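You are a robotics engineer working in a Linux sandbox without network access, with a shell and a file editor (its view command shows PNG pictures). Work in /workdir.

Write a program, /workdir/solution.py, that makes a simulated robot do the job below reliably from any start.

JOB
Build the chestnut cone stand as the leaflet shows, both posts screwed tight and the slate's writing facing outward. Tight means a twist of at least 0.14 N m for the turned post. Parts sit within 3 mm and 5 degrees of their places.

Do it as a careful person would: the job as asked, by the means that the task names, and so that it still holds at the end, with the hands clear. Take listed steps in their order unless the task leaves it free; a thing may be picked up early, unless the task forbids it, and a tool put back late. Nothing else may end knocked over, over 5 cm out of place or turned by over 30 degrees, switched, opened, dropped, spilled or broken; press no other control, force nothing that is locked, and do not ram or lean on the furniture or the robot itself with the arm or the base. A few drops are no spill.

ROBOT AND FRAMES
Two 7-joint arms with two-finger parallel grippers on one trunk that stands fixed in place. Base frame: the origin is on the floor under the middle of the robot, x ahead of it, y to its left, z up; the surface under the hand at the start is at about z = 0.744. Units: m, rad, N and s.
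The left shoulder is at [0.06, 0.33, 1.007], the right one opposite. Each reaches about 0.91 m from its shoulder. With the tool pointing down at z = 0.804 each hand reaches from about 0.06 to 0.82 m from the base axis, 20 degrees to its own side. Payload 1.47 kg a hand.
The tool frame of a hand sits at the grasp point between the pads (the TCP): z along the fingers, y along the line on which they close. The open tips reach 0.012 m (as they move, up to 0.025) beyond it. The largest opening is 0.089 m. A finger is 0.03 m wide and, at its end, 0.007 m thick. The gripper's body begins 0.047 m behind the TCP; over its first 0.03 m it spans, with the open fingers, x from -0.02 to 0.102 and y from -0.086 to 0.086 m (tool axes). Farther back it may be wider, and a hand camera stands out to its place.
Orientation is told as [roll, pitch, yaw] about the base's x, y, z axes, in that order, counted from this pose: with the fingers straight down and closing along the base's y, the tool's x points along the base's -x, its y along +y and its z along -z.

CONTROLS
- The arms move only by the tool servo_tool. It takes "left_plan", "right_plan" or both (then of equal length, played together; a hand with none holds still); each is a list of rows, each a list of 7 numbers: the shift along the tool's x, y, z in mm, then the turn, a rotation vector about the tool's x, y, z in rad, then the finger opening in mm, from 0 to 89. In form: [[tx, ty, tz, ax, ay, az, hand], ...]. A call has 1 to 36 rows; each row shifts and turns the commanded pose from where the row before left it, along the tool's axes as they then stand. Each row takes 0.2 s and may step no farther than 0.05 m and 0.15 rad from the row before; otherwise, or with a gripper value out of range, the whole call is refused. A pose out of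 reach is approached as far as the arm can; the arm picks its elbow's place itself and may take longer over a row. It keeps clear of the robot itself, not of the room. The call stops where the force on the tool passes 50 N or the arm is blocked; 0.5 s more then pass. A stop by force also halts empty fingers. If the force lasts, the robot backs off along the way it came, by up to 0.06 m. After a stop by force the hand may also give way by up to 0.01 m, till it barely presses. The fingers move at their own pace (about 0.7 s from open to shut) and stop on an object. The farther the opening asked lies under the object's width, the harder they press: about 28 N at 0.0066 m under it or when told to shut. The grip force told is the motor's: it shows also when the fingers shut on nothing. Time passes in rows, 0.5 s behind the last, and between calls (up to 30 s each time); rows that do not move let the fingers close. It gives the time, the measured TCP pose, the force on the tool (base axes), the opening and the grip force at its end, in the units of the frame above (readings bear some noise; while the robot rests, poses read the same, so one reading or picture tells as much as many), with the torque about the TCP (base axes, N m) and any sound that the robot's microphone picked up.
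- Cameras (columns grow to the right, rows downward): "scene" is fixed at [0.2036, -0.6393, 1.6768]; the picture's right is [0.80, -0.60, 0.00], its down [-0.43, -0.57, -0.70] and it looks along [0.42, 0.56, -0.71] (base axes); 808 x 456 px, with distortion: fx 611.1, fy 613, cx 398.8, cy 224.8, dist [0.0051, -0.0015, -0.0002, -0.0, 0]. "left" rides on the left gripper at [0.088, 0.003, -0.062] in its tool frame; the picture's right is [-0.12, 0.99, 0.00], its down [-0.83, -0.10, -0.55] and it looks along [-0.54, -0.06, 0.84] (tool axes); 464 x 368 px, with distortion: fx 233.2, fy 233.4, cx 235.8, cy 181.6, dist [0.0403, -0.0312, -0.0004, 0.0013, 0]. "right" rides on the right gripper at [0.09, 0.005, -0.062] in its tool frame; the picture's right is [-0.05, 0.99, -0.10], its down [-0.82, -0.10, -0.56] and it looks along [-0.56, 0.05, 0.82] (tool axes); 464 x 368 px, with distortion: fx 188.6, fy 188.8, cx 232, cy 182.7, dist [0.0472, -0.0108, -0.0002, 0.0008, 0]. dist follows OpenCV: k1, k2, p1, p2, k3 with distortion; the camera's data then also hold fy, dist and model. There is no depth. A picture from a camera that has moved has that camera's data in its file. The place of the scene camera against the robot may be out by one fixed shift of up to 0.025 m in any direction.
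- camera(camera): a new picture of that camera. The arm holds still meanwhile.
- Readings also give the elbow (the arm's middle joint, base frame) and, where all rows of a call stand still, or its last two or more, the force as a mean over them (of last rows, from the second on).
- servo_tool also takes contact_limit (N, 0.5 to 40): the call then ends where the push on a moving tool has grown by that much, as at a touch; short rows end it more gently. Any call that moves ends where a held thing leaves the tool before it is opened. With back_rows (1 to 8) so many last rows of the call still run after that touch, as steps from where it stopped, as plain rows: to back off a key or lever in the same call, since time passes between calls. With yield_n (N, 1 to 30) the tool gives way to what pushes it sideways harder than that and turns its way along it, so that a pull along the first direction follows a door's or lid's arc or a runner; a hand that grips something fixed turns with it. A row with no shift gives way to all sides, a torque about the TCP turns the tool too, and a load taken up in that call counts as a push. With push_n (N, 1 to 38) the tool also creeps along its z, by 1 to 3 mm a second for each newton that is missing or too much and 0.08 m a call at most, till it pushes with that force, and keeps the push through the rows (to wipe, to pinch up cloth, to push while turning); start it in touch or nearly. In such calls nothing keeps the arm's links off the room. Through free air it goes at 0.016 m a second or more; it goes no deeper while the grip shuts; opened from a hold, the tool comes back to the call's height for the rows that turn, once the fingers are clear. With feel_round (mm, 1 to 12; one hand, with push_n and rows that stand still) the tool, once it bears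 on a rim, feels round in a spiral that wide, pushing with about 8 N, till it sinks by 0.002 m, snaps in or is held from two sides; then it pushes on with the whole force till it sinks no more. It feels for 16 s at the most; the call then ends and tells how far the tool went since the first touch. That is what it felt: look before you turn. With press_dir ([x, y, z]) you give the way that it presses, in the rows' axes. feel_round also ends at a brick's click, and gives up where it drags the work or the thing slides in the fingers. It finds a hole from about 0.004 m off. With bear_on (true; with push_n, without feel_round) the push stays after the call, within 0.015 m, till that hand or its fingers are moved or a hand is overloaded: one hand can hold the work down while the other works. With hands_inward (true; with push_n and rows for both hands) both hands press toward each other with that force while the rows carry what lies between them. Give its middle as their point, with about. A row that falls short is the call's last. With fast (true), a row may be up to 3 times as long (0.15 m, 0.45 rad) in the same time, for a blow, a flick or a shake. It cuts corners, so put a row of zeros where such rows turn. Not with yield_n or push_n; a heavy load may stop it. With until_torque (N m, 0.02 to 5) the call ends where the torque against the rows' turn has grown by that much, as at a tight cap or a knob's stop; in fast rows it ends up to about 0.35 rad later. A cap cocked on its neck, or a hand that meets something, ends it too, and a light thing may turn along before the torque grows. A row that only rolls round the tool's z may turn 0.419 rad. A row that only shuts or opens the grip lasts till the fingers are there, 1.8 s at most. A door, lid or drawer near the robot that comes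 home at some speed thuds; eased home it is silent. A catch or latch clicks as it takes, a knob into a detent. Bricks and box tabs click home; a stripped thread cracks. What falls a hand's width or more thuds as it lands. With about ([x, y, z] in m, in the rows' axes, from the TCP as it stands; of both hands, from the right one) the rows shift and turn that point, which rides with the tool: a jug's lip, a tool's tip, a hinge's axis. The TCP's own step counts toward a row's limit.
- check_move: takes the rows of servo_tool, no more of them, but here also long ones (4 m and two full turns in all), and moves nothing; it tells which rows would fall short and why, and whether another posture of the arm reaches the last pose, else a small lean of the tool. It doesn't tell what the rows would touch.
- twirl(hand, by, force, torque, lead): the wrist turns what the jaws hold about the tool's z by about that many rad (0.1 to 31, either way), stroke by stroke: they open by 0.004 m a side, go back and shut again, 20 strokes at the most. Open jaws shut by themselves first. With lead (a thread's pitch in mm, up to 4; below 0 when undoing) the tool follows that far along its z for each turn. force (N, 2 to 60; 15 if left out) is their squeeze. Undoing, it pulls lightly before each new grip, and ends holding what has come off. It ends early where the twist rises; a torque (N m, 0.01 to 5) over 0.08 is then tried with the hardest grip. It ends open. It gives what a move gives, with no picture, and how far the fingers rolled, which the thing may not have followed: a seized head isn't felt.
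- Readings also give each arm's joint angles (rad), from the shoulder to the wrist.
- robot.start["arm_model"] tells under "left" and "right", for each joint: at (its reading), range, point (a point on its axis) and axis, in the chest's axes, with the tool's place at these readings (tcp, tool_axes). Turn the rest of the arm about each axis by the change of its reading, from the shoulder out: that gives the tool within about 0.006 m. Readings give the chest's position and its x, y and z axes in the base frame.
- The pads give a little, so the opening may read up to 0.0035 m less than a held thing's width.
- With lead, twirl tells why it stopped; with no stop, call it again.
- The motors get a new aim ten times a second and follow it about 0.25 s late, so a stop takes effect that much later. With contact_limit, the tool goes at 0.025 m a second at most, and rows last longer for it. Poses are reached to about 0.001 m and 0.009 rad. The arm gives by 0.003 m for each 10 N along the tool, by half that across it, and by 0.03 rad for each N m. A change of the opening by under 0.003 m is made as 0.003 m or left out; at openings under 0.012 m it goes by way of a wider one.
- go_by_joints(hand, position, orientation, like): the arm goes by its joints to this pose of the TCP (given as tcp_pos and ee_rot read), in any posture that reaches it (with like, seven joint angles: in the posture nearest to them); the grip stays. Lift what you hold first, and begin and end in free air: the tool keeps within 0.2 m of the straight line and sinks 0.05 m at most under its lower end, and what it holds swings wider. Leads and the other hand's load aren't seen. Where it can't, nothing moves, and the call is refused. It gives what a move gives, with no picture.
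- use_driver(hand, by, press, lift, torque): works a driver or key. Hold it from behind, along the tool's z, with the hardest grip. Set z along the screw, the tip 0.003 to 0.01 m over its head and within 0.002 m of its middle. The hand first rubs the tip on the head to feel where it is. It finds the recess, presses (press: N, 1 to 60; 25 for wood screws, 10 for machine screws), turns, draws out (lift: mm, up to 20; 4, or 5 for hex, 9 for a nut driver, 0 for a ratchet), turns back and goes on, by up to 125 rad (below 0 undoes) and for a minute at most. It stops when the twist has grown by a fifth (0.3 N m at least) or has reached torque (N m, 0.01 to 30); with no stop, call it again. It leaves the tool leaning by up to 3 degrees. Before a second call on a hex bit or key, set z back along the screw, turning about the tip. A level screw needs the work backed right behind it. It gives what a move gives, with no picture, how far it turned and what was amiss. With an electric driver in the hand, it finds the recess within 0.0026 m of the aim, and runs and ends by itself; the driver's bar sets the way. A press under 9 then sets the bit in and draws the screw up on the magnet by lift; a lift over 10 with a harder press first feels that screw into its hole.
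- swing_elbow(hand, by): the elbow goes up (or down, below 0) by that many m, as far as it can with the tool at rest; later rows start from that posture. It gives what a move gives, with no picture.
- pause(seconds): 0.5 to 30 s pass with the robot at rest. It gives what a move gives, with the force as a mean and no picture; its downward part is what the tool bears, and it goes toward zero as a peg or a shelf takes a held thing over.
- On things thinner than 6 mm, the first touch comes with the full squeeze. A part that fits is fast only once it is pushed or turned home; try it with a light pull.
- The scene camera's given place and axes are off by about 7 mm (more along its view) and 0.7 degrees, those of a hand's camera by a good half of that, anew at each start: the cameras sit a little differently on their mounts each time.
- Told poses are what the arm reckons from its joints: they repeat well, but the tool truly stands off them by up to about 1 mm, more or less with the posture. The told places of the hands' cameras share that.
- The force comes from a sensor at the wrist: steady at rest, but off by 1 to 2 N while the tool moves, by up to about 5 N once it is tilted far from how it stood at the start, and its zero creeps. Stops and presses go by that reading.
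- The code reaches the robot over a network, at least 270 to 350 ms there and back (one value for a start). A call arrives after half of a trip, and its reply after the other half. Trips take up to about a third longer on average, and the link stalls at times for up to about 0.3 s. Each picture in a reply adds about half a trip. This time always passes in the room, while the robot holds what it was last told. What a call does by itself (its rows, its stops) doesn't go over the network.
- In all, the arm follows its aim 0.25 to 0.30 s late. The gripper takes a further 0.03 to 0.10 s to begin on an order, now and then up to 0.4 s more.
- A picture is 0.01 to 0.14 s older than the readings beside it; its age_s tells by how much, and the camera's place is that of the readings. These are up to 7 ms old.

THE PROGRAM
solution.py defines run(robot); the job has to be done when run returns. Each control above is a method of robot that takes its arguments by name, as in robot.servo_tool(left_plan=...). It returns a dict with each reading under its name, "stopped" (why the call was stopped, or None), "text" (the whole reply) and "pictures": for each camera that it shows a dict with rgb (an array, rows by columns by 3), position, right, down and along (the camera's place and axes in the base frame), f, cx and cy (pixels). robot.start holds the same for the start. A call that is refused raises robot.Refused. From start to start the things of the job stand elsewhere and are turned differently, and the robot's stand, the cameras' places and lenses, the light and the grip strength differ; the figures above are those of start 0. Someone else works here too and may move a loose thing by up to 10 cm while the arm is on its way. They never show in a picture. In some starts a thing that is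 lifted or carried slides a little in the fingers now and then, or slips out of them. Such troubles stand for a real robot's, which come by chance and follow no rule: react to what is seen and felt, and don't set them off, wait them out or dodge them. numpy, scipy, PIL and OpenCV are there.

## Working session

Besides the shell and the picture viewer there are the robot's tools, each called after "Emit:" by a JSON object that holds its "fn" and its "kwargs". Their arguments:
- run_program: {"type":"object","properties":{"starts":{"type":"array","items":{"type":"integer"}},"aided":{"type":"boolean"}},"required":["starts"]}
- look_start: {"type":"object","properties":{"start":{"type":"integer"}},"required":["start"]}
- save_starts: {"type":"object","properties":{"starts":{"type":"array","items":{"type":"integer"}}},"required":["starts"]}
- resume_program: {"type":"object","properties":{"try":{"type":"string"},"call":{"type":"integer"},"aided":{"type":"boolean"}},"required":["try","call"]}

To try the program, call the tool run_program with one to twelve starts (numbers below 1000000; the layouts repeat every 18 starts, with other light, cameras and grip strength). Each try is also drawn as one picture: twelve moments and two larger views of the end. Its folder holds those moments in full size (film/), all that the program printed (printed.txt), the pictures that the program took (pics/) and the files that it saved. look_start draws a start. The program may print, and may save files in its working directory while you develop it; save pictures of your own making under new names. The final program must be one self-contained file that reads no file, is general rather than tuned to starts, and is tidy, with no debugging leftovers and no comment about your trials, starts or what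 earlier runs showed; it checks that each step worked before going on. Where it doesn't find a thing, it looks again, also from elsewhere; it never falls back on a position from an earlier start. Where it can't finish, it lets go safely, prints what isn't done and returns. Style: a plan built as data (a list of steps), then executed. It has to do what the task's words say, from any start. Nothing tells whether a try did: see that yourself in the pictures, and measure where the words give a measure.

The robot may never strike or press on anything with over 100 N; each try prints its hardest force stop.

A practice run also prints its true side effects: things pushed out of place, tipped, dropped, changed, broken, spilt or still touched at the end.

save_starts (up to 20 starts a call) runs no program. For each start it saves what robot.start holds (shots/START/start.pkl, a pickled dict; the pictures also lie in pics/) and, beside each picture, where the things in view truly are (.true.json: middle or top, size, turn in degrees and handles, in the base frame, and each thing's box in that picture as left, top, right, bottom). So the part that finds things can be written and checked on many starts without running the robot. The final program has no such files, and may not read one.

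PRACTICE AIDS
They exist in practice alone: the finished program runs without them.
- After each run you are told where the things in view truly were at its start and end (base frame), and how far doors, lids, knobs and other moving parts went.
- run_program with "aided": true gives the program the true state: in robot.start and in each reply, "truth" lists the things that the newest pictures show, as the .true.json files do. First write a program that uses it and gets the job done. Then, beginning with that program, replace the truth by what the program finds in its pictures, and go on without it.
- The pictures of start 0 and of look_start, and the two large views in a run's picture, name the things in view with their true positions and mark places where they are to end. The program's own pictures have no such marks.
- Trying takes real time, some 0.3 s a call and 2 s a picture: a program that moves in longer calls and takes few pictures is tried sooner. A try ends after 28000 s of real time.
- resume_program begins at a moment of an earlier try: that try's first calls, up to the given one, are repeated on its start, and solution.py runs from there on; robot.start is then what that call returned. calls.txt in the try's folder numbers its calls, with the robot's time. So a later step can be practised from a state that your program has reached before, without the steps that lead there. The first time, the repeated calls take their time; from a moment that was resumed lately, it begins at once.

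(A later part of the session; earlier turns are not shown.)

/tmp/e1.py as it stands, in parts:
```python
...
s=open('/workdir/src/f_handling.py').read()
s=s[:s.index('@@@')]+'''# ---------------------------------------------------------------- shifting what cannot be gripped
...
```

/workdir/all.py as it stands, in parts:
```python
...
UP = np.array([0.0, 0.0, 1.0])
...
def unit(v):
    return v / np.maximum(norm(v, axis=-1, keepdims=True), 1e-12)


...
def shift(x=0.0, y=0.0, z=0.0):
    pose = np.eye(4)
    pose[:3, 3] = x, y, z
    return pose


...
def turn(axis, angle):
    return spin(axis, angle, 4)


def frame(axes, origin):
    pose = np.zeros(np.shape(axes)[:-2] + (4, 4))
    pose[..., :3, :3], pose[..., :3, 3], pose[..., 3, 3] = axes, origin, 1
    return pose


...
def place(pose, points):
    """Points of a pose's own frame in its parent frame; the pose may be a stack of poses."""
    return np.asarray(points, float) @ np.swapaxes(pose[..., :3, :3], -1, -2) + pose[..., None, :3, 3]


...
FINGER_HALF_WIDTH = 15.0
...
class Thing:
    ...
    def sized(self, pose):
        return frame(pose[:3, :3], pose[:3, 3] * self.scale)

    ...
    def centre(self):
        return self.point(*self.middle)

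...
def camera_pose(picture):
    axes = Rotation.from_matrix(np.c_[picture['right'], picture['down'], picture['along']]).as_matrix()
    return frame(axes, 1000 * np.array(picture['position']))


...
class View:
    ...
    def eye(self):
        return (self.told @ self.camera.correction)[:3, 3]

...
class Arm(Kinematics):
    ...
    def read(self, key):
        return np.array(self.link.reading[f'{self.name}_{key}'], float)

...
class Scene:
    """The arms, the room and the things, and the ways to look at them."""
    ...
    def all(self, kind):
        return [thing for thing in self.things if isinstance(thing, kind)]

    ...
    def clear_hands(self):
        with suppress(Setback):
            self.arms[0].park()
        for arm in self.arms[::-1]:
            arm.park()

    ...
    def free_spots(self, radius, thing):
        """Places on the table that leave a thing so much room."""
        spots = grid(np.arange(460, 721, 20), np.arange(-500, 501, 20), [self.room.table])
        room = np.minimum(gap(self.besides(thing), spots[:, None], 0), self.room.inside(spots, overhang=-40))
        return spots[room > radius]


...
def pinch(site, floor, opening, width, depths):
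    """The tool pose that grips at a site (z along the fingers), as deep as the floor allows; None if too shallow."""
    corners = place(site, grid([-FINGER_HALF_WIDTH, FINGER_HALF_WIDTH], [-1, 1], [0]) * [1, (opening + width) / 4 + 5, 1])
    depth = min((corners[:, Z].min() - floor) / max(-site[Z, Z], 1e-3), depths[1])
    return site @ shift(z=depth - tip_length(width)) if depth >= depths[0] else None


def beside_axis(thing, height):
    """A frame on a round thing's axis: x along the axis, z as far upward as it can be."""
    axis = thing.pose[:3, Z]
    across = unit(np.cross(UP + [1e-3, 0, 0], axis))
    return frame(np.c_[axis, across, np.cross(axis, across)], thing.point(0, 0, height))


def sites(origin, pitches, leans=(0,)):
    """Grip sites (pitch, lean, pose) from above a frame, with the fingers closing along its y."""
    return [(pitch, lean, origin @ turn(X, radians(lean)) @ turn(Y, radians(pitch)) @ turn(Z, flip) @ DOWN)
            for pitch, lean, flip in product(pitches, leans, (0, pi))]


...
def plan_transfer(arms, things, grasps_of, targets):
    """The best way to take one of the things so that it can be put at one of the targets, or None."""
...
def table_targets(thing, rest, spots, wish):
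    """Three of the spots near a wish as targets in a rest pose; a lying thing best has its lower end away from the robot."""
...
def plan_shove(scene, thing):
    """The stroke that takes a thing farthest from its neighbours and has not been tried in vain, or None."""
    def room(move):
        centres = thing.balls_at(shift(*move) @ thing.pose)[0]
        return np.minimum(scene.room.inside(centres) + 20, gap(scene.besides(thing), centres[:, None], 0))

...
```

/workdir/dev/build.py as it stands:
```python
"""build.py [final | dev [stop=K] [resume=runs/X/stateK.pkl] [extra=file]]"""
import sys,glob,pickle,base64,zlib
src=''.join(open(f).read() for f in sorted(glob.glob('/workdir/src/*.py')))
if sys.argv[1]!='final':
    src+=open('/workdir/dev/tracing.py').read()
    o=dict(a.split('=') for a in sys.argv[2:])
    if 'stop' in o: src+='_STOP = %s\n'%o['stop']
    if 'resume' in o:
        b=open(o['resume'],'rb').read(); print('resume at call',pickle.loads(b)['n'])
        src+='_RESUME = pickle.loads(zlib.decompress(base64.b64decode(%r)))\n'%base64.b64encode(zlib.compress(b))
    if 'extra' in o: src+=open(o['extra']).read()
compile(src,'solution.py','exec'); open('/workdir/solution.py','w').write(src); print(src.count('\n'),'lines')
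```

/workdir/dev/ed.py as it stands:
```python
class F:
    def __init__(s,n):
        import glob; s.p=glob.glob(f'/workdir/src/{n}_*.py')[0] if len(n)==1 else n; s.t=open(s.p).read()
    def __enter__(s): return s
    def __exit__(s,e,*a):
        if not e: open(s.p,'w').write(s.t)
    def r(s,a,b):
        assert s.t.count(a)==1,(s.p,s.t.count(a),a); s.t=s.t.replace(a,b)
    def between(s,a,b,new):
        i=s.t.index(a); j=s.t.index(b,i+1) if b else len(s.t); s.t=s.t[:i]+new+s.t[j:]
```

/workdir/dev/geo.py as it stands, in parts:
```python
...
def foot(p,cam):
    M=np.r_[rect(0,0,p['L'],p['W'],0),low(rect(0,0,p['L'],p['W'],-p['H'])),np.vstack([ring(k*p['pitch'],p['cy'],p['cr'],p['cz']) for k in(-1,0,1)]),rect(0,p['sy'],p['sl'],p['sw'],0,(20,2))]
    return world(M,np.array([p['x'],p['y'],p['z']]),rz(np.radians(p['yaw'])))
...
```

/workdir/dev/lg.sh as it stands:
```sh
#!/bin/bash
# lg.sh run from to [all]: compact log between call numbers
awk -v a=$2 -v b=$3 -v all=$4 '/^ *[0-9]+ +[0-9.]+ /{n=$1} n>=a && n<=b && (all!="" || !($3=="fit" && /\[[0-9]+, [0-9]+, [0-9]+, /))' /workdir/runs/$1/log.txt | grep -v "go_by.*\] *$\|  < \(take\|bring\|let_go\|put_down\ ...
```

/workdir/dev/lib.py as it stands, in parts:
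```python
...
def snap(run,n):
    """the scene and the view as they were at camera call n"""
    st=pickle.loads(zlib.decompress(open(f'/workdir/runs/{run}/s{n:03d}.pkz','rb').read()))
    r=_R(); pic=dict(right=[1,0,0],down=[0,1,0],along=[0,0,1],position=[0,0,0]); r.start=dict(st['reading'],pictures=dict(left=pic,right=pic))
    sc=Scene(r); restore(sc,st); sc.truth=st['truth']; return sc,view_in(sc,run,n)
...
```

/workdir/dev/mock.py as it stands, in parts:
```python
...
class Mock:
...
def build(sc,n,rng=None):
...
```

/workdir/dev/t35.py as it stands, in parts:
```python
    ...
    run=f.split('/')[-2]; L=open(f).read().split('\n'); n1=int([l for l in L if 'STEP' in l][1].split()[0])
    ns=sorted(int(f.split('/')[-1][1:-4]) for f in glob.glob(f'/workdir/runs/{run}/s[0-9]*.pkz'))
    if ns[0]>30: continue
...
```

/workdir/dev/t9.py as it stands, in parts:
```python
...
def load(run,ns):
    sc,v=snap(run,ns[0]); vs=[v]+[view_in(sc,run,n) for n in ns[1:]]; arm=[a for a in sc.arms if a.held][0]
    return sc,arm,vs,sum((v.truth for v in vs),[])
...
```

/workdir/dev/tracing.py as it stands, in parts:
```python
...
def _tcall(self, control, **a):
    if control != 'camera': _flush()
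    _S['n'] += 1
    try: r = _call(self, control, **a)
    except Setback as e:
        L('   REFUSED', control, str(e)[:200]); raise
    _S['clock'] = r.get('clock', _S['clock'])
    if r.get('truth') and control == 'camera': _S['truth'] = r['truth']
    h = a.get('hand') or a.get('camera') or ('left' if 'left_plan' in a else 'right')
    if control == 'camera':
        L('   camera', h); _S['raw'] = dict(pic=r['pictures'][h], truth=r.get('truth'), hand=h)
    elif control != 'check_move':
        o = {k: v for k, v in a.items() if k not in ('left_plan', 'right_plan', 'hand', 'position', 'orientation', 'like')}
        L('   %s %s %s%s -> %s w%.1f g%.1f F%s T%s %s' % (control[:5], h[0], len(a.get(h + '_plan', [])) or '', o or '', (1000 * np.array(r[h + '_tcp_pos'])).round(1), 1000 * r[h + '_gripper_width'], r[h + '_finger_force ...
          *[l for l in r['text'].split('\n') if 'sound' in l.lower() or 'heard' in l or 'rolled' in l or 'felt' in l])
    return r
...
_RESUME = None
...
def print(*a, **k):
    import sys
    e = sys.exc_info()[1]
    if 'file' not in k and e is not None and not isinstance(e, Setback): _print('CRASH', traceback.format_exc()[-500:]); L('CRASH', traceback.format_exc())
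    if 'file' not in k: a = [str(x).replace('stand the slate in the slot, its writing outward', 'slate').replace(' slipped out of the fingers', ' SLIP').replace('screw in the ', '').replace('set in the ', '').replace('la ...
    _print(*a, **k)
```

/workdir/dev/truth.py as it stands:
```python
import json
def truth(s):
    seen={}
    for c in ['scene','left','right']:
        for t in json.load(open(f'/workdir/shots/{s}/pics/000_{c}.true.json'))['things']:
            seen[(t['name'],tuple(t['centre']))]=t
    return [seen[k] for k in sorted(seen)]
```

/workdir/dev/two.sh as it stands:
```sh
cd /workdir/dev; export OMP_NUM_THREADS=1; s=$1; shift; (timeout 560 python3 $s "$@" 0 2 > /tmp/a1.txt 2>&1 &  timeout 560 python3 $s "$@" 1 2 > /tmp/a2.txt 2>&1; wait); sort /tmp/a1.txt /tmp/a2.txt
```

View /tmp/m.jpg

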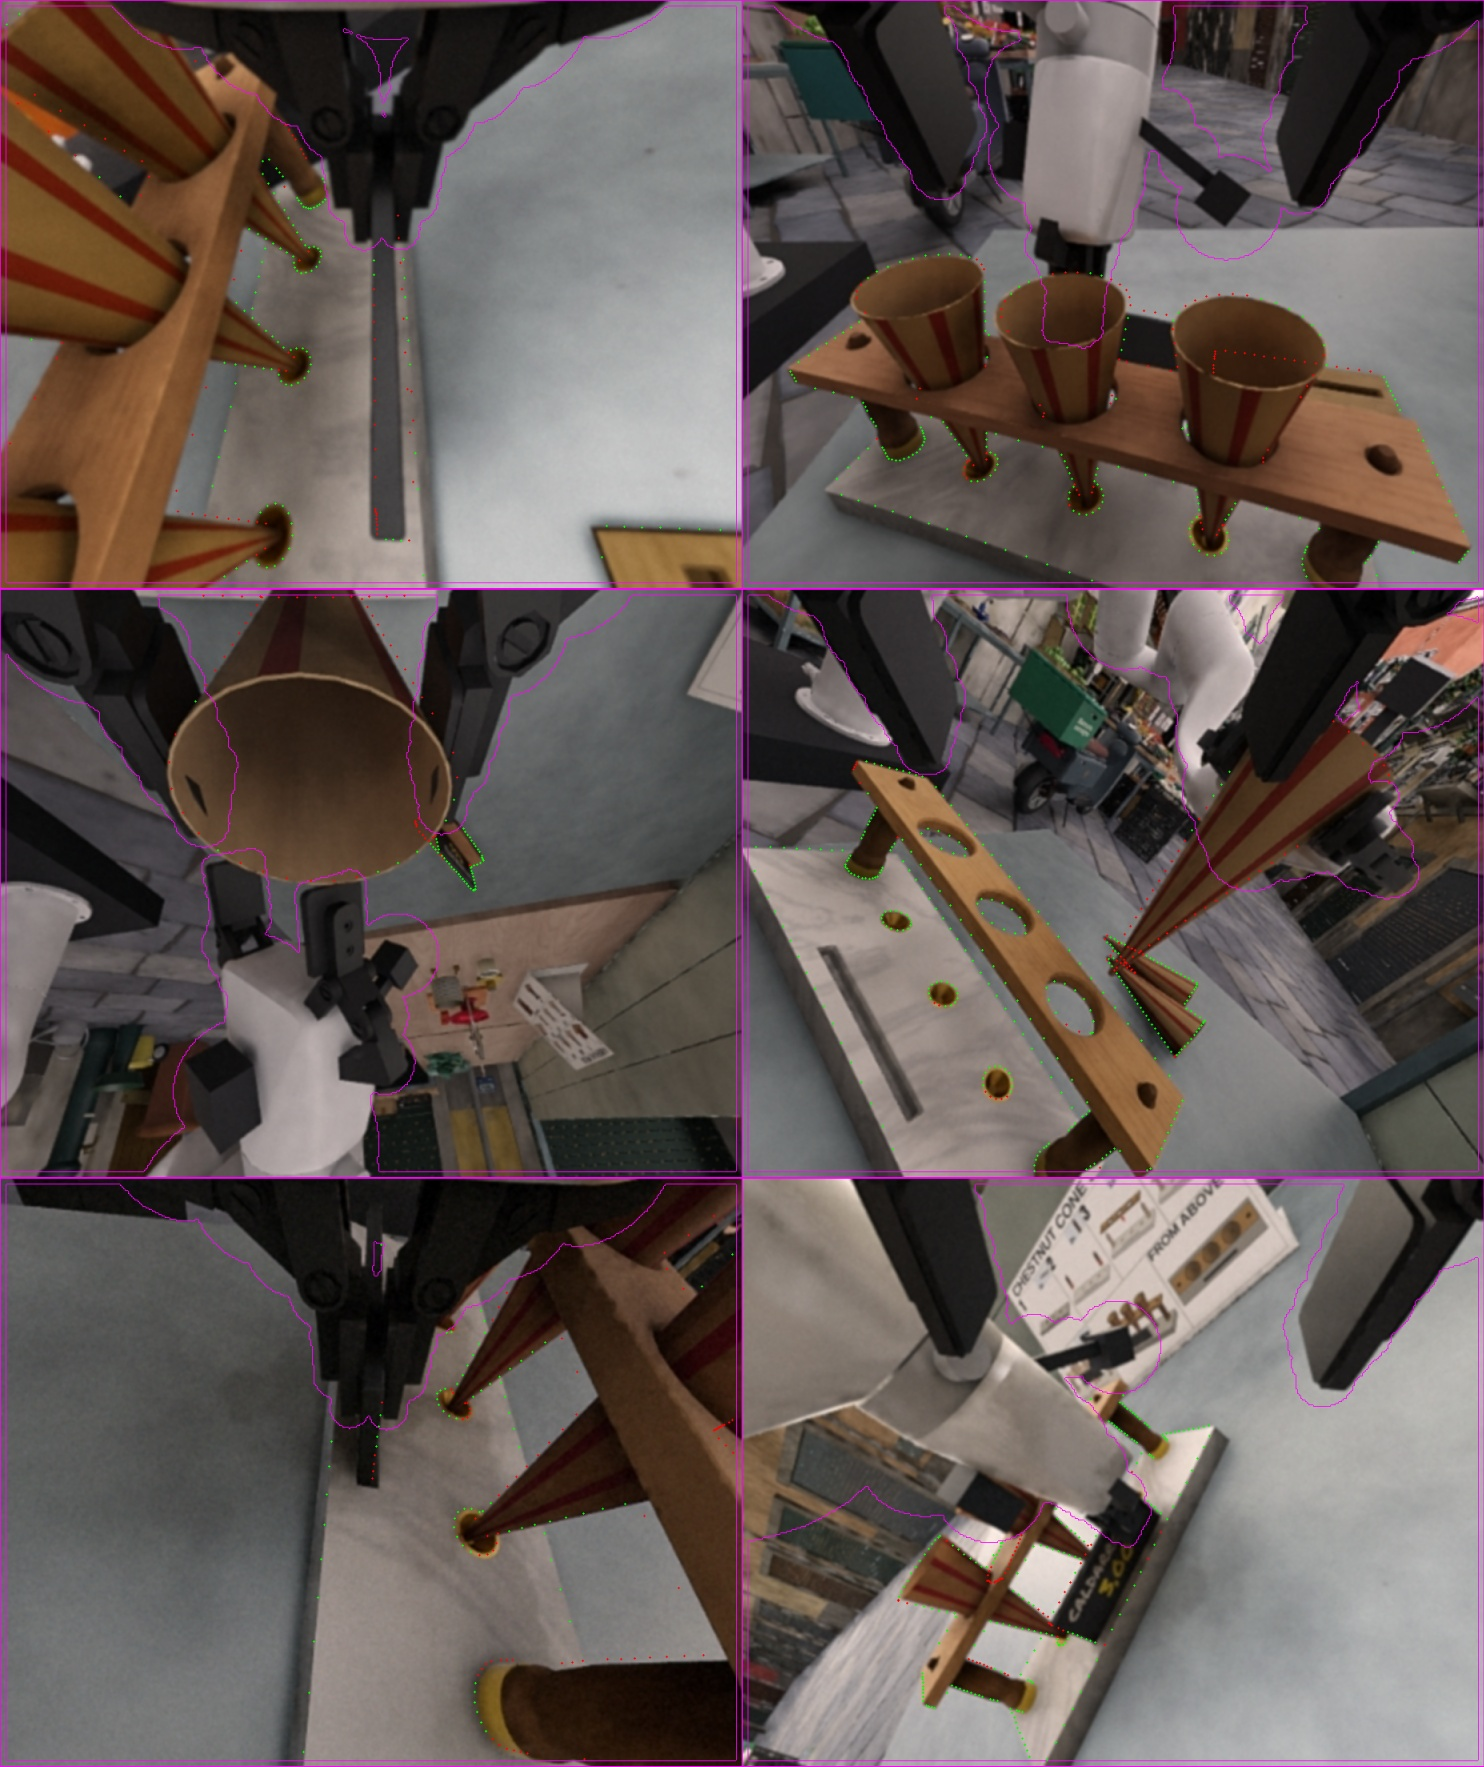

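```bash
cd /workdir/dev && PYTHONPATH=. python3 - <<'E'
from ed import F
with F('f') as f:
    f.r("sites(beside_axis(post, height), range(-50, 51, 10), (0, -12, 12)):","sites(beside_axis(post, height), range(-60, 61, 10), (0, -12, 12, -21, 21)):")
    f.r("""            tilts = sorted(sites(start, (0, -12, 12, -24, 24), range(-30, 31, 10)), key=lambda site: np.hypot(*site[:2]))
            tools = [pinch(site, start[Z, 3], 0, 0, (-30, 30)) for *_, site in tilts]
""","""            tilts = sorted(sites(start, range(-48, 49, 16), range(-45, 46, 15)), key=lambda site: np.hypot(*site[:2]))
            on_corner = [site @ shift(FINGER_HALF_WIDTH * np.sign(site[Z, X].round(2))) for *_, site in tilts]
            tools = [pinch(site, start[Z, 3], 0, 0, (-30, 30)) for site in on_corner]
""")
    f.r("options.append((20 * tried + strain","options.append((60 * tried + strain")
    f.r("    return share > 0.25 or count < 25","    return share > (0.15 if isinstance(thing, Slate) else 0.25) or count < 25")
E
cat > t47.py <<'E'
"""far things: can they be gripped or shoved?"""
from mock import *
n=5; m=Mock(n); m.w={}; sc=Scene(m); build(sc,n); sc.clear_hands(); sc.room.back[:]=1040
for K,gs in ((Post,post_side_grasps),(Cone,cone_grasps))[int(sys.argv[1])::2]:
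  th=K(sc.foot.scale); sc.things=[sc.foot,th]
  for x in (900,930,960,990):
    o=[]; t0=time.time()
    for yaw in (0,30,60,90,120,180):
        th.pose=shift(0,0,sc.room.table)@turn(Z,radians(yaw))@th.sized(K.rests[0]); th.pose=shift(x-th.centre[0],-231-th.centre[1])@th.pose
        tg=table_targets(th,K.rests[0],sc.free_spots(110,th),(540,0))
        if plan_transfer(sc.arms,[th],gs,tg): o.append('G')
        else: s=plan_shove(sc,th); o.append(s and '%s%d,%d'%('d' if s.press else 'p',*s.way[:2,3]))
    print(K.name,x,o,'%.0fs'%(time.time()-t0),flush=True)
E
bash two.sh t47.py
```

```text
cone 900 ['G', 'G', 'd-45,0', 'G', 'G', 'G'] 1s
cone 930 ['G', 'd-45,0', 'd-45,0', 'd-45,0', 'd-45,0', 'G'] 2s
cone 960 ['p-31,-31', 'p-31,31', 'd-41,17', None, 'd-31,-31', 'G'] 5s
cone 990 [None, 'p-17,-41', None, None, None, None] 5s
post 900 ['G', 'G', 'G', 'p-45,0', 'p-45,0', 'G'] 2s
post 930 ['G', 'G', 'p-45,0', 'd-41,-17', 'd-41,-17', 'G'] 6s
post 960 ['p-31,-31', 'p-41,17', 'd-41,17', None, None, 'G'] 6s
post 990 [None, None, None, None, None, None] 5s
```

```bash
cd /workdir && cat >> /tmp/look.py <<'E'
_RESUME['look'] = 1
E
python3 dev/build.py dev resume=runs/034_start59/state130.pkl stop=3 extra=/tmp/look.py
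```

```text
resume at call 130
2420 lines
```

Emit:
{"fn": "resume_program", "kwargs": {"try": "034_start59", "call": 130, "aided": true}}

```text
start 59: the program ran to its end; ended at 740 s after 141 calls; force stops 0; side effects: none; picture: runs/035_start59/film.png
truly, at the start (base frame, m): marble foot middle [0.617, 0.105, 0.76], turned -63.0 degrees; holed rail middle [0.836, 0.041, 0.751], turned 83.0 degrees; paper cone middle [0.679, 0.32, 0.76], turned 78.0 degrees; paper cone middle [0.686, 0.521, 0.76], turned 83.0 degrees; paper cone middle [0.765, -0.289, 0.76], turned 11.0 degrees; price slate middle [0.69, 0.39, 0.779], turned -176.0 degrees; turned post middle [0.597, -0.248, 0.757], turned -87.0 degrees; turned post middle [0.864, -0.181, 0.757], turned 51.0 degrees; slate holder middle [0.69, 0.39, 0.753], turned 4.0 degrees
truly, at the end (base frame, m): marble foot middle [0.604, 0.1, 0.76], turned -63.0 degrees; holed rail middle [0.836, 0.041, 0.751], turned 83.0 degrees; paper cone middle [0.679, 0.32, 0.76], turned 78.0 degrees; paper cone middle [0.686, 0.521, 0.76], turned 83.0 degrees; paper cone middle [0.765, -0.289, 0.76], turned 11.0 degrees; price slate middle [0.69, 0.39, 0.779], turned -176.0 degrees; turned post middle [0.555, 0.23, 0.818], turned -3.0 degrees; turned post middle [0.679, -0.017, 0.818], turned -102.0 degrees; cone stand leaflet middle [1.061, 0.04, 0.875], turned -94.0 degrees; slate holder middle [0.69, 0.39, 0.753], turned 4.0 degrees
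second post: no post could be stood up
CRASH Traceback (most recent call last):
  File "solution.py", line 2407, in run
    try: _run(robot)
         ~~~~^^^^^^^
  File "solution.py", line 2283, in run
    went_well = carry_out(scene, open_steps[0], look_first=not went_well)
  File "solution.py", line 2399, in carry_out
    if _STOP < k < len(PLAN) - 1: raise RuntimeError('stop')
                                  ^^^^^^^^^^^^^^^^^^^^^^^^^^
RuntimeError: stop

Traceback (most recent call last):
  File "solution.py", line 2407, in run
    try: _run(robot)
         ~~~~^^^^^^^
  File "solution.py", line 2283, in run
    went_well = carry_out(scene, open_steps[0], look_first=not went_well)
  File "solution.py", line 2399, in carry_out
    if _STOP < k < len(PLAN) - 1: raise RuntimeError('stop')
                                  ^^^^^^^^^^^^^^^^^^^^^^^^^^
RuntimeError: stop
```

```bash
cd /workdir && bash dev/lg.sh 035_start59 130 260 | grep "^ post.*[^*] err\|c8\|push_n\|SETBACK\|make_handy" | grep -v "\*" | cut -c1-150 | sed "s/{'push_n.*}/push/"; cat src/a_geometry.py
```

```text
 post@[930.4 -231.4 757.7] rpy[-180. 89.4 -121.2] err [0.19 0.84 0.7 ]
 146 > make_handy
 152 r 15c8 -> [868.3 -276.6 790.5] w0.0 g15.1 F[0.1 1.5 4.2] 
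 post@[905.6 -234.7 757.7] rpy[-180. 89.4 -120.1] err [0.35 1.52 0.7 ]
 170 < make_handy 
 170 > make_handy
 175 r 36push -> [858.4 -226.9 779. ] w0.0 g11.8 F[0. 1. 0.8] 
 post@[888.6 -239.8 757.7] rpy[-180. 89.4 -121.6] err [0.31 0.46 0.7 ]
 193 < make_handy 
 193 > make_handy
 209 < make_handy 
 post@[558.9 -119. 793.7] rpy[0.1 -0.3 119.8] err [-0.11 -0.02 1.13]
"""Builds the chestnut cone stand: two posts screwed onto the foot, the rail, three cones, the slate.

The hand cameras find the parts by fitting their outlines, a planner chooses grasps and ways that keep
clear of everything else, and each step of the plan is checked before the next one begins.
Lengths are in mm, angles in rad, and a pose is a 4 x 4 matrix in the base frame.
"""
from collections import Counter, namedtuple
from contextlib import suppress
from itertools import filterfalse, islice, product

import cv2
import numpy as np
from numpy import pi, radians
from numpy.linalg import inv, norm
from scipy import ndimage
from scipy.spatial.distance import cdist
from scipy.spatial.transform import Rotation

X, Y, Z = 0, 1, 2
UP = np.array([0.0, 0.0, 1.0])
DOWN = np.diag([-1.0, 1.0, -1.0, 1.0])  # the tool with its fingers down, closing along y


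class Setback(Exception):
    """An action did not work; the step may be tried again."""


# ---------------------------------------------------------------- poses

def unit(v):
    return v / np.maximum(norm(v, axis=-1, keepdims=True), 1e-12)


def wrap(angle):
    return (angle + pi) % (2 * pi) - pi


def circle(count):
    """So many angles, spread evenly round a full turn."""
    return np.arange(count) * 2 * pi / count


def shift(x=0.0, y=0.0, z=0.0):
    pose = np.eye(4)
    pose[:3, 3] = x, y, z
    return pose


def spin(axis, angle, size=3):
    """Rotation matrices about a coordinate axis, one for each angle."""
    i, j = (axis + 1) % 3, (axis + 2) % 3
    out = np.zeros(np.shape(angle) + (size, size)) + np.eye(size)
    out[..., i, i] = out[..., j, j] = np.cos(angle)
    out[..., j, i] = np.sin(angle)
    out[..., i, j] = -out[..., j, i]
    return out


def turn(axis, angle):
    return spin(axis, angle, 4)


def frame(axes, origin):
    pose = np.zeros(np.shape(axes)[:-2] + (4, 4))
    pose[..., :3, :3], pose[..., :3, 3], pose[..., 3, 3] = axes, origin, 1
    return pose


def nudge(twist):
    """The pose for a shift and a rotation vector, given as six numbers."""
    return frame(Rotation.from_rotvec(twist[..., 3:]).as_matrix(), twist[..., :3])


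def twist_of(pose):
    return np.concatenate([pose[..., :3, 3], Rotation.from_matrix(pose[..., :3, :3]).as_rotvec()], -1)


def apart(a, b):
    """The distance and the angle between two poses."""
    twist = twist_of(inv(a) @ b)
    return norm(twist[..., :3], axis=-1), norm(twist[..., 3:], axis=-1)


def place(pose, points):
    """Points of a pose's own frame in its parent frame; the pose may be a stack of poses."""
    return np.asarray(points, float) @ np.swapaxes(pose[..., :3, :3], -1, -2) + pose[..., None, :3, 3]


def line(a, b, step, swing=0.12):
    """Evenly spaced poses that lead straight from a (left out) to b."""
    distance, angle = apart(a, b)
    count = int(max(distance / step, angle / swing)) + 1
    return a @ nudge(np.outer(np.arange(1, count + 1) / count, twist_of(inv(a) @ b)))


def grid(*axes):
    return np.array(list(product(*axes)), float)


# ---------------------------------------------------------------- the arm's shape

UPPER_ARM = np.array([52.5, 0.0, 293.0])
FOREARM = np.array([-77.5, 0.0, 342.5])
WRIST_TO_TOOL = np.array([-76.0, 0.0, 246.8])
JOINT_LOW = np.array([-2.0, -1.6, -2.2, 0.5, -2.95, 0.12, -2.98])  # elbow up, wrist never flipped
JOINT_HIGH = np.array([2.0, 1.95, 2.2, 2.9, 2.95, 2.7, 2.98])
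OPEN = 89.0
FINGER_HALF_WIDTH = 15.0


def tip_length(width):
    """How far the fingertips reach beyond the grasp point at this opening."""
    return np.sqrt(55.0 ** 2 - (width / 2 - 9) ** 2) - 29.7


def hand_balls(width):
    """The gripper with its camera as balls (x, y, z, radius) in the tool frame."""
    y, z = width / 2, tip_length(width)
    knuckle = np.array([[y - 9, z + 29.7], [z + 29.7, 9 - y]]) / 55  # along and across the bent outer link
    finger = np.vstack([
        grid([-11.5, -4, 4, 11.5], [y + 3.5], z - np.array([3.5, 11, 19, 27, 35]), [3.5]),
        grid([-4, 4], [y + 9], z - np.array([11, 19, 27, 35]), [4]),
        grid([-8, 8], [y + 9], [z - 45], [8]),
        grid([-7, 7], [y + 18], [z - 54], [8]),
        grid([-6, 6], [y + 26], [z - 62], [9]),
        grid([-7, 7], [y / 2 + 15], [z / 2 - 61], [10]),
        np.c_[[0, 0, 0], [[47, 16], [31, 9], [15, 4]] @ knuckle + [35, -92], [10, 11, 12]],
        [[2, 30, -66, 21], [2, 21, -90, 29], [0, 14, -115, 34]]])
    body = [[2, 0, -68, 22], [0, 0, -145, 41], [0, 0, -180, 45], [0, 0, -215, 45], [0, 0, -247, 50],
            [-38, 0, -98, 27], [-42, 0, -140, 27], [97, 0, -76, 27], [68, 0, -105, 14], [50, 0, -125, 14]]
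    return np.vstack([finger, finger * [1, -1, 1, 1], body])


class Kinematics:
    """Forward and inverse kinematics of one seven-joint arm."""

    def __init__(self, side):
        self.shoulder = np.array([60.0, 330.0 * side, 1007.0])
        self.signs = np.array([-side, 1, -side, 1, -side, 1, -side], float)

    def links(self, joints):
        """The frames of elbow, wrist and tool."""
        q = np.moveaxis(joints * self.signs, -1, 0)
        upper = spin(Z, q[0]) @ spin(Y, q[1]) @ spin(Z, q[2])
        fore = upper @ spin(Y, q[3])
        hand = fore @ spin(Z, q[4]) @ spin(Y, q[5])
        elbow = self.shoulder + upper @ UPPER_ARM
        wrist = elbow + fore @ FOREARM
        return frame(fore, elbow), frame(hand, wrist), frame(hand @ spin(Z, q[6] + pi), wrist + hand @ WRIST_TO_TOOL)

    def tool(self, joints):
        return self.links(joints)[2]

    def link_balls(self, joints):
        """Centres and radii of balls that cover forearm and wrist."""
        elbow, wrist, _ = self.links(joints)
        fore = place(elbow, [[0, 0, 0], [-60, 0, 50], [-77, 0, 120], [-77, 0, 190], [-77, 0, 265]])
        hand = place(wrist, [[0, -32, 0], [0, 32, 0], [-45, -32, 0], [-45, 32, 0]])
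        return np.concatenate([fore, hand], -2), np.array([85, 70, 52, 55, 65, 52, 52, 52, 52.0])

    def postures(self, pose):
        """Joint angles that reach a pose, sampled over the last joint."""
        q7 = np.linspace(-2.85, 2.85, 96)
        hand = pose[:3, :3] @ spin(Z, -pi - q7)
        wrist = pose[:3, 3] - hand @ WRIST_TO_TOOL - self.shoulder
        a, b = norm(UPPER_ARM), norm(FOREARM)
        cos4 = ((wrist ** 2).sum(1) - a * a - b * b) / (2 * a * b)
        if cos4.min() >= 1:
            return np.empty((0, 7))
        q4 = np.arccos(np.clip(cos4, -1, 1)) + np.arcsin(UPPER_ARM[X] / a) - np.arcsin(FOREARM[X] / b)
        in_fore, in_hand = spin(Y, -q4) @ UPPER_ARM + FOREARM, np.einsum('nji,nj->ni', hand, wrist)
        sin5 = -in_hand[:, Y] / in_fore[:, X]
        keep = np.flatnonzero((abs(cos4) < 1) & (abs(sin5) < 1))
        q5 = wrap(np.r_[np.arcsin(sin5[keep]), pi - np.arcsin(sin5[keep])])
        q7, hand, q4, in_fore, in_hand = (v[np.r_[keep, keep]] for v in (q7, hand, q4, in_fore, in_hand))
        q6 = wrap(np.arctan2(in_fore[:, X] * np.cos(q5), in_fore[:, Z]) - np.arctan2(in_hand[:, X], in_hand[:, Z]))
        upper = hand @ (spin(Y, q4) @ spin(Z, q5) @ spin(Y, q6)).swapaxes(1, 2)
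        q1, q3 = np.arctan2(upper[:, 1, 2], upper[:, 0, 2]), np.arctan2(upper[:, 2, 1], -upper[:, 2, 0])
        q2 = np.arccos(np.clip(upper[:, 2, 2], -1, 1))
        joints = np.r_[np.c_[q1, q2, q3, q4, q5, q6, q7],
                       np.c_[wrap(q1 + pi), -q2, wrap(q3 + pi), q4, q5, q6, q7]] * self.signs
        return joints[((joints > JOINT_LOW + 0.1) & (joints < JOINT_HIGH - 0.1)).all(1)]

    def track(self, joints, poses):
        """The postures that the servo takes along these poses, or None where it would not get through."""
        scale, path = np.array([1e-3] * 3 + [1] * 3), []
        for pose in poses:
            for _ in range(8):
                tools = self.tool(joints + np.vstack([np.zeros(7), 1e-5 * np.eye(7)]))
                twists = twist_of(inv(tools[0]) @ np.concatenate([tools[1:], pose[None]])) * scale
                if norm(twists[7]) < 3e-4:
                    break
                step = np.linalg.pinv(twists[:7].T * 1e5) @ twists[7]
                joints = joints + step * min(1, 0.15 / abs(step).max())
            else:
                return None
            path.append(joints)


def awkwardness(joints):
    """How far postures are from easy ones: elbow up and on its own side, no joint near its limit."""
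    room = np.minimum(joints - JOINT_LOW, JOINT_HIGH - joints)
    across = np.maximum(joints[..., 0] - 0.8, 0)
    return (joints ** 2) @ [0.1, 0, 0.5, 0, 0.03, 0, 0.01] + 5 * (np.maximum(0.45 - room, 0) ** 2).sum(-1) + 2 * across
```

```bash
cd /workdir && ls shots | wc -l; ls shots/3/pics; python3 - <<'E'
import json,glob,cv2,numpy as np
ims=[]
for n in sorted(int(d.split('/')[-1]) for d in glob.glob('/workdir/shots/*') if d.split('/')[-1].isdigit()):
    best=None
    for f in glob.glob(f'/workdir/shots/{n}/pics/*.true.json'):
        j=json.load(open(f)); j=j if isinstance(j,list) else j.get('things',j)
        for t in j:
            if 'leaflet' in t['name']:
                b=t.get('box') or t.get('box_px'); a=(b[2]-b[0])*(b[3]-b[1])
                if not best or a>best[0]: best=(a,f,b)
    if best:
        a,f,b=best; im=cv2.imread(f.replace('.true.json','.png'))[max(b[1],0):b[3],max(b[0],0):b[2]]; ims.append((a,n,im))
print([(n,im.shape[:2]) for a,n,im in ims][:8],len(ims))
ims=sorted(ims,key=lambda x:-x[0])[:20]; o=[]
for a,n,im in ims:
    im=cv2.resize(im,(360,330),interpolation=cv2.INTER_CUBIC); cv2.putText(im,str(n),(3,16),0,.6,(0,0,255),2); o.append(im)
while len(o)%5: o.append(0*o[0])
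cv2.imwrite('/tmp/m.jpg',np.vstack([np.hstack(o[i:i+5]) for i in range(0,len(o),5)]))
E
```

```text
38
000_left.json
000_left.png
000_left.true.json
000_right.json
000_right.png
000_right.true.json
000_scene.json
000_scene.png
000_scene.true.json
[] 0Traceback (most recent call last):
  File "<stdin>", line 18, in <module>
    return _nx.concatenate(arrs, 0, dtype=dtype, casting=casting)
           ~~~~~~~~~~~~~~~^^^^^^^^^^^^^^^^^^^^^^^^^^^^^^^^^^^^^^^
ValueError: need at least one array to concatenate
```

View /tmp/m.jpg

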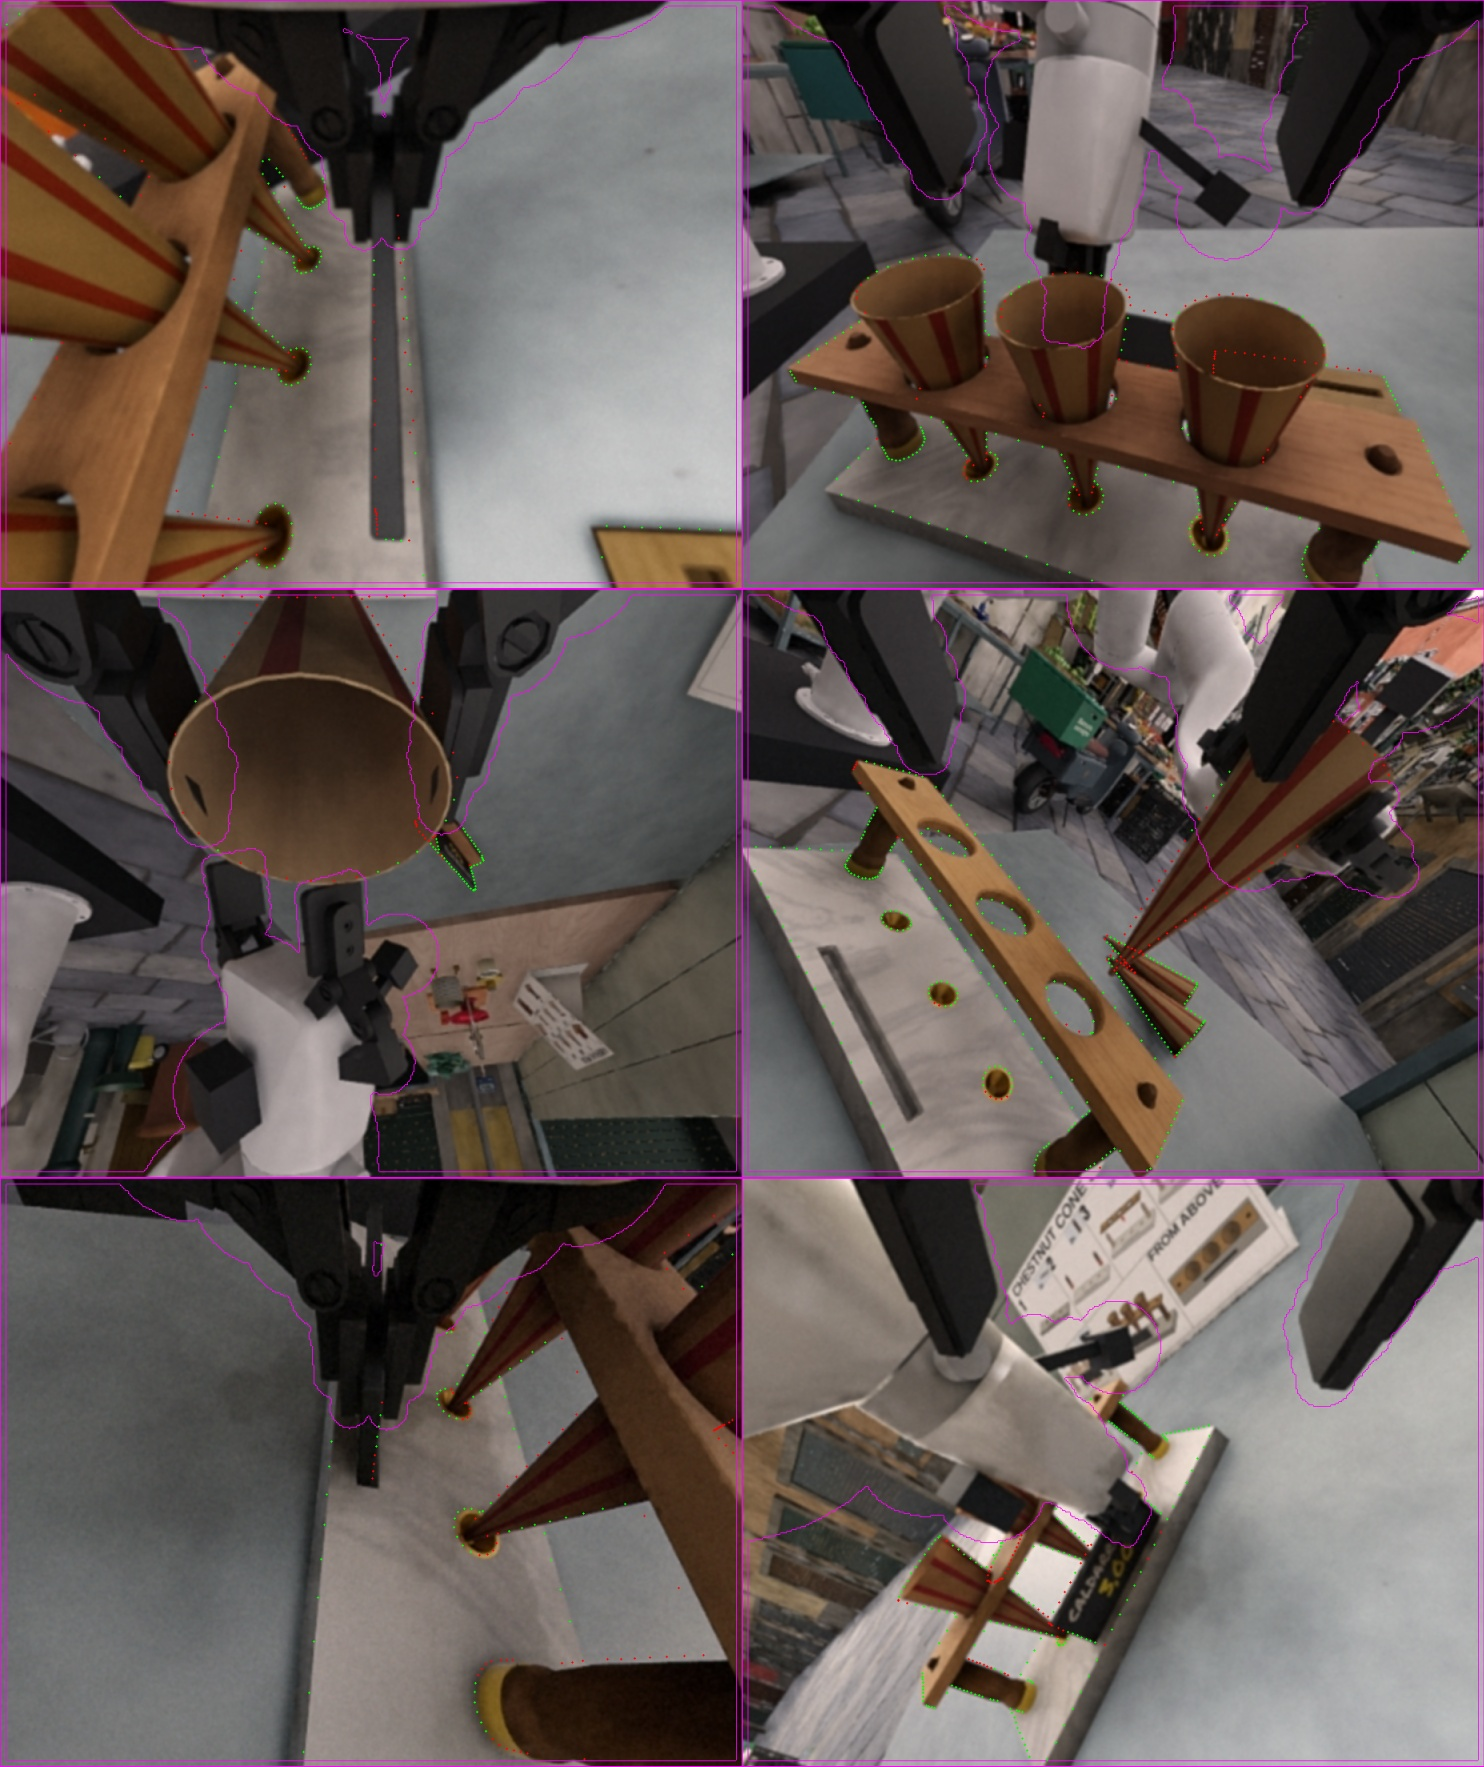

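```bash
cd /workdir/dev && cat > t48.py <<'E'
from lib import *
o=[]
for d in sorted(glob.glob('/workdir/runs/03[34]_start*')):
    run=d.split('/')[-1]; ns=sorted(int(f.split('/')[-1][1:-4]) for f in glob.glob(d+'/s[0-9]*.pkz'))[:130]
    sc,_=snap(run,ns[16]); r=sc.all(Rail)[0]; c=np.array([r.centre[0]+225,r.centre[1],sc.room.table+130]); best=None
    for n in ns:
        st=pickle.loads(zlib.decompress(open(f'{d}/s{n:03d}.pkz','rb').read())); p=st['pic']; T=camera_pose(p); l=place(inv(T),[c])[0]; e=T[:3,3]-c
        if l[2]>0 and abs(l[0]/l[2])<.75 and -.55<l[1]/l[2]<.3:
            s=(unit(e)@unit(np.array([-1,0,.3])))/norm(e)**2*(0.3+st['reading'][st['hand']+'_gripper_width']*10)
            if not best or s>best[0]: best=(s,p,T)
    if not best: continue
    _,p,T=best; Tv=frame(np.eye(3),T[:3,3]); z=unit(c-T[:3,3]); x=unit(np.cross(z,UP)); R=np.c_[x,np.cross(z,x),z]; f=330*norm(c-T[:3,3])/430
    Kv=np.array([[f,0,180],[0,f,130],[0,0,1]]); K=np.array([[p['f'],0,p['cx']],[0,p['f'],p['cy']],[0,0,1]])
    im=cv2.warpPerspective(np.uint8(p['rgb'])[...,::-1],Kv@R.T@T[:3,:3]@inv(K),(360,260),flags=cv2.INTER_CUBIC); cv2.putText(im,run[9:],(3,16),0,.6,(0,0,255),2); o.append(im)
while len(o)%5: o.append(0*o[0])
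cv2.imwrite('/tmp/m2.jpg',np.vstack([np.hstack(o[i:i+5]) for i in range(0,len(o),5)]))
E
OMP_NUM_THREADS=1 python3 t48.py
```

```text
(no output)
```

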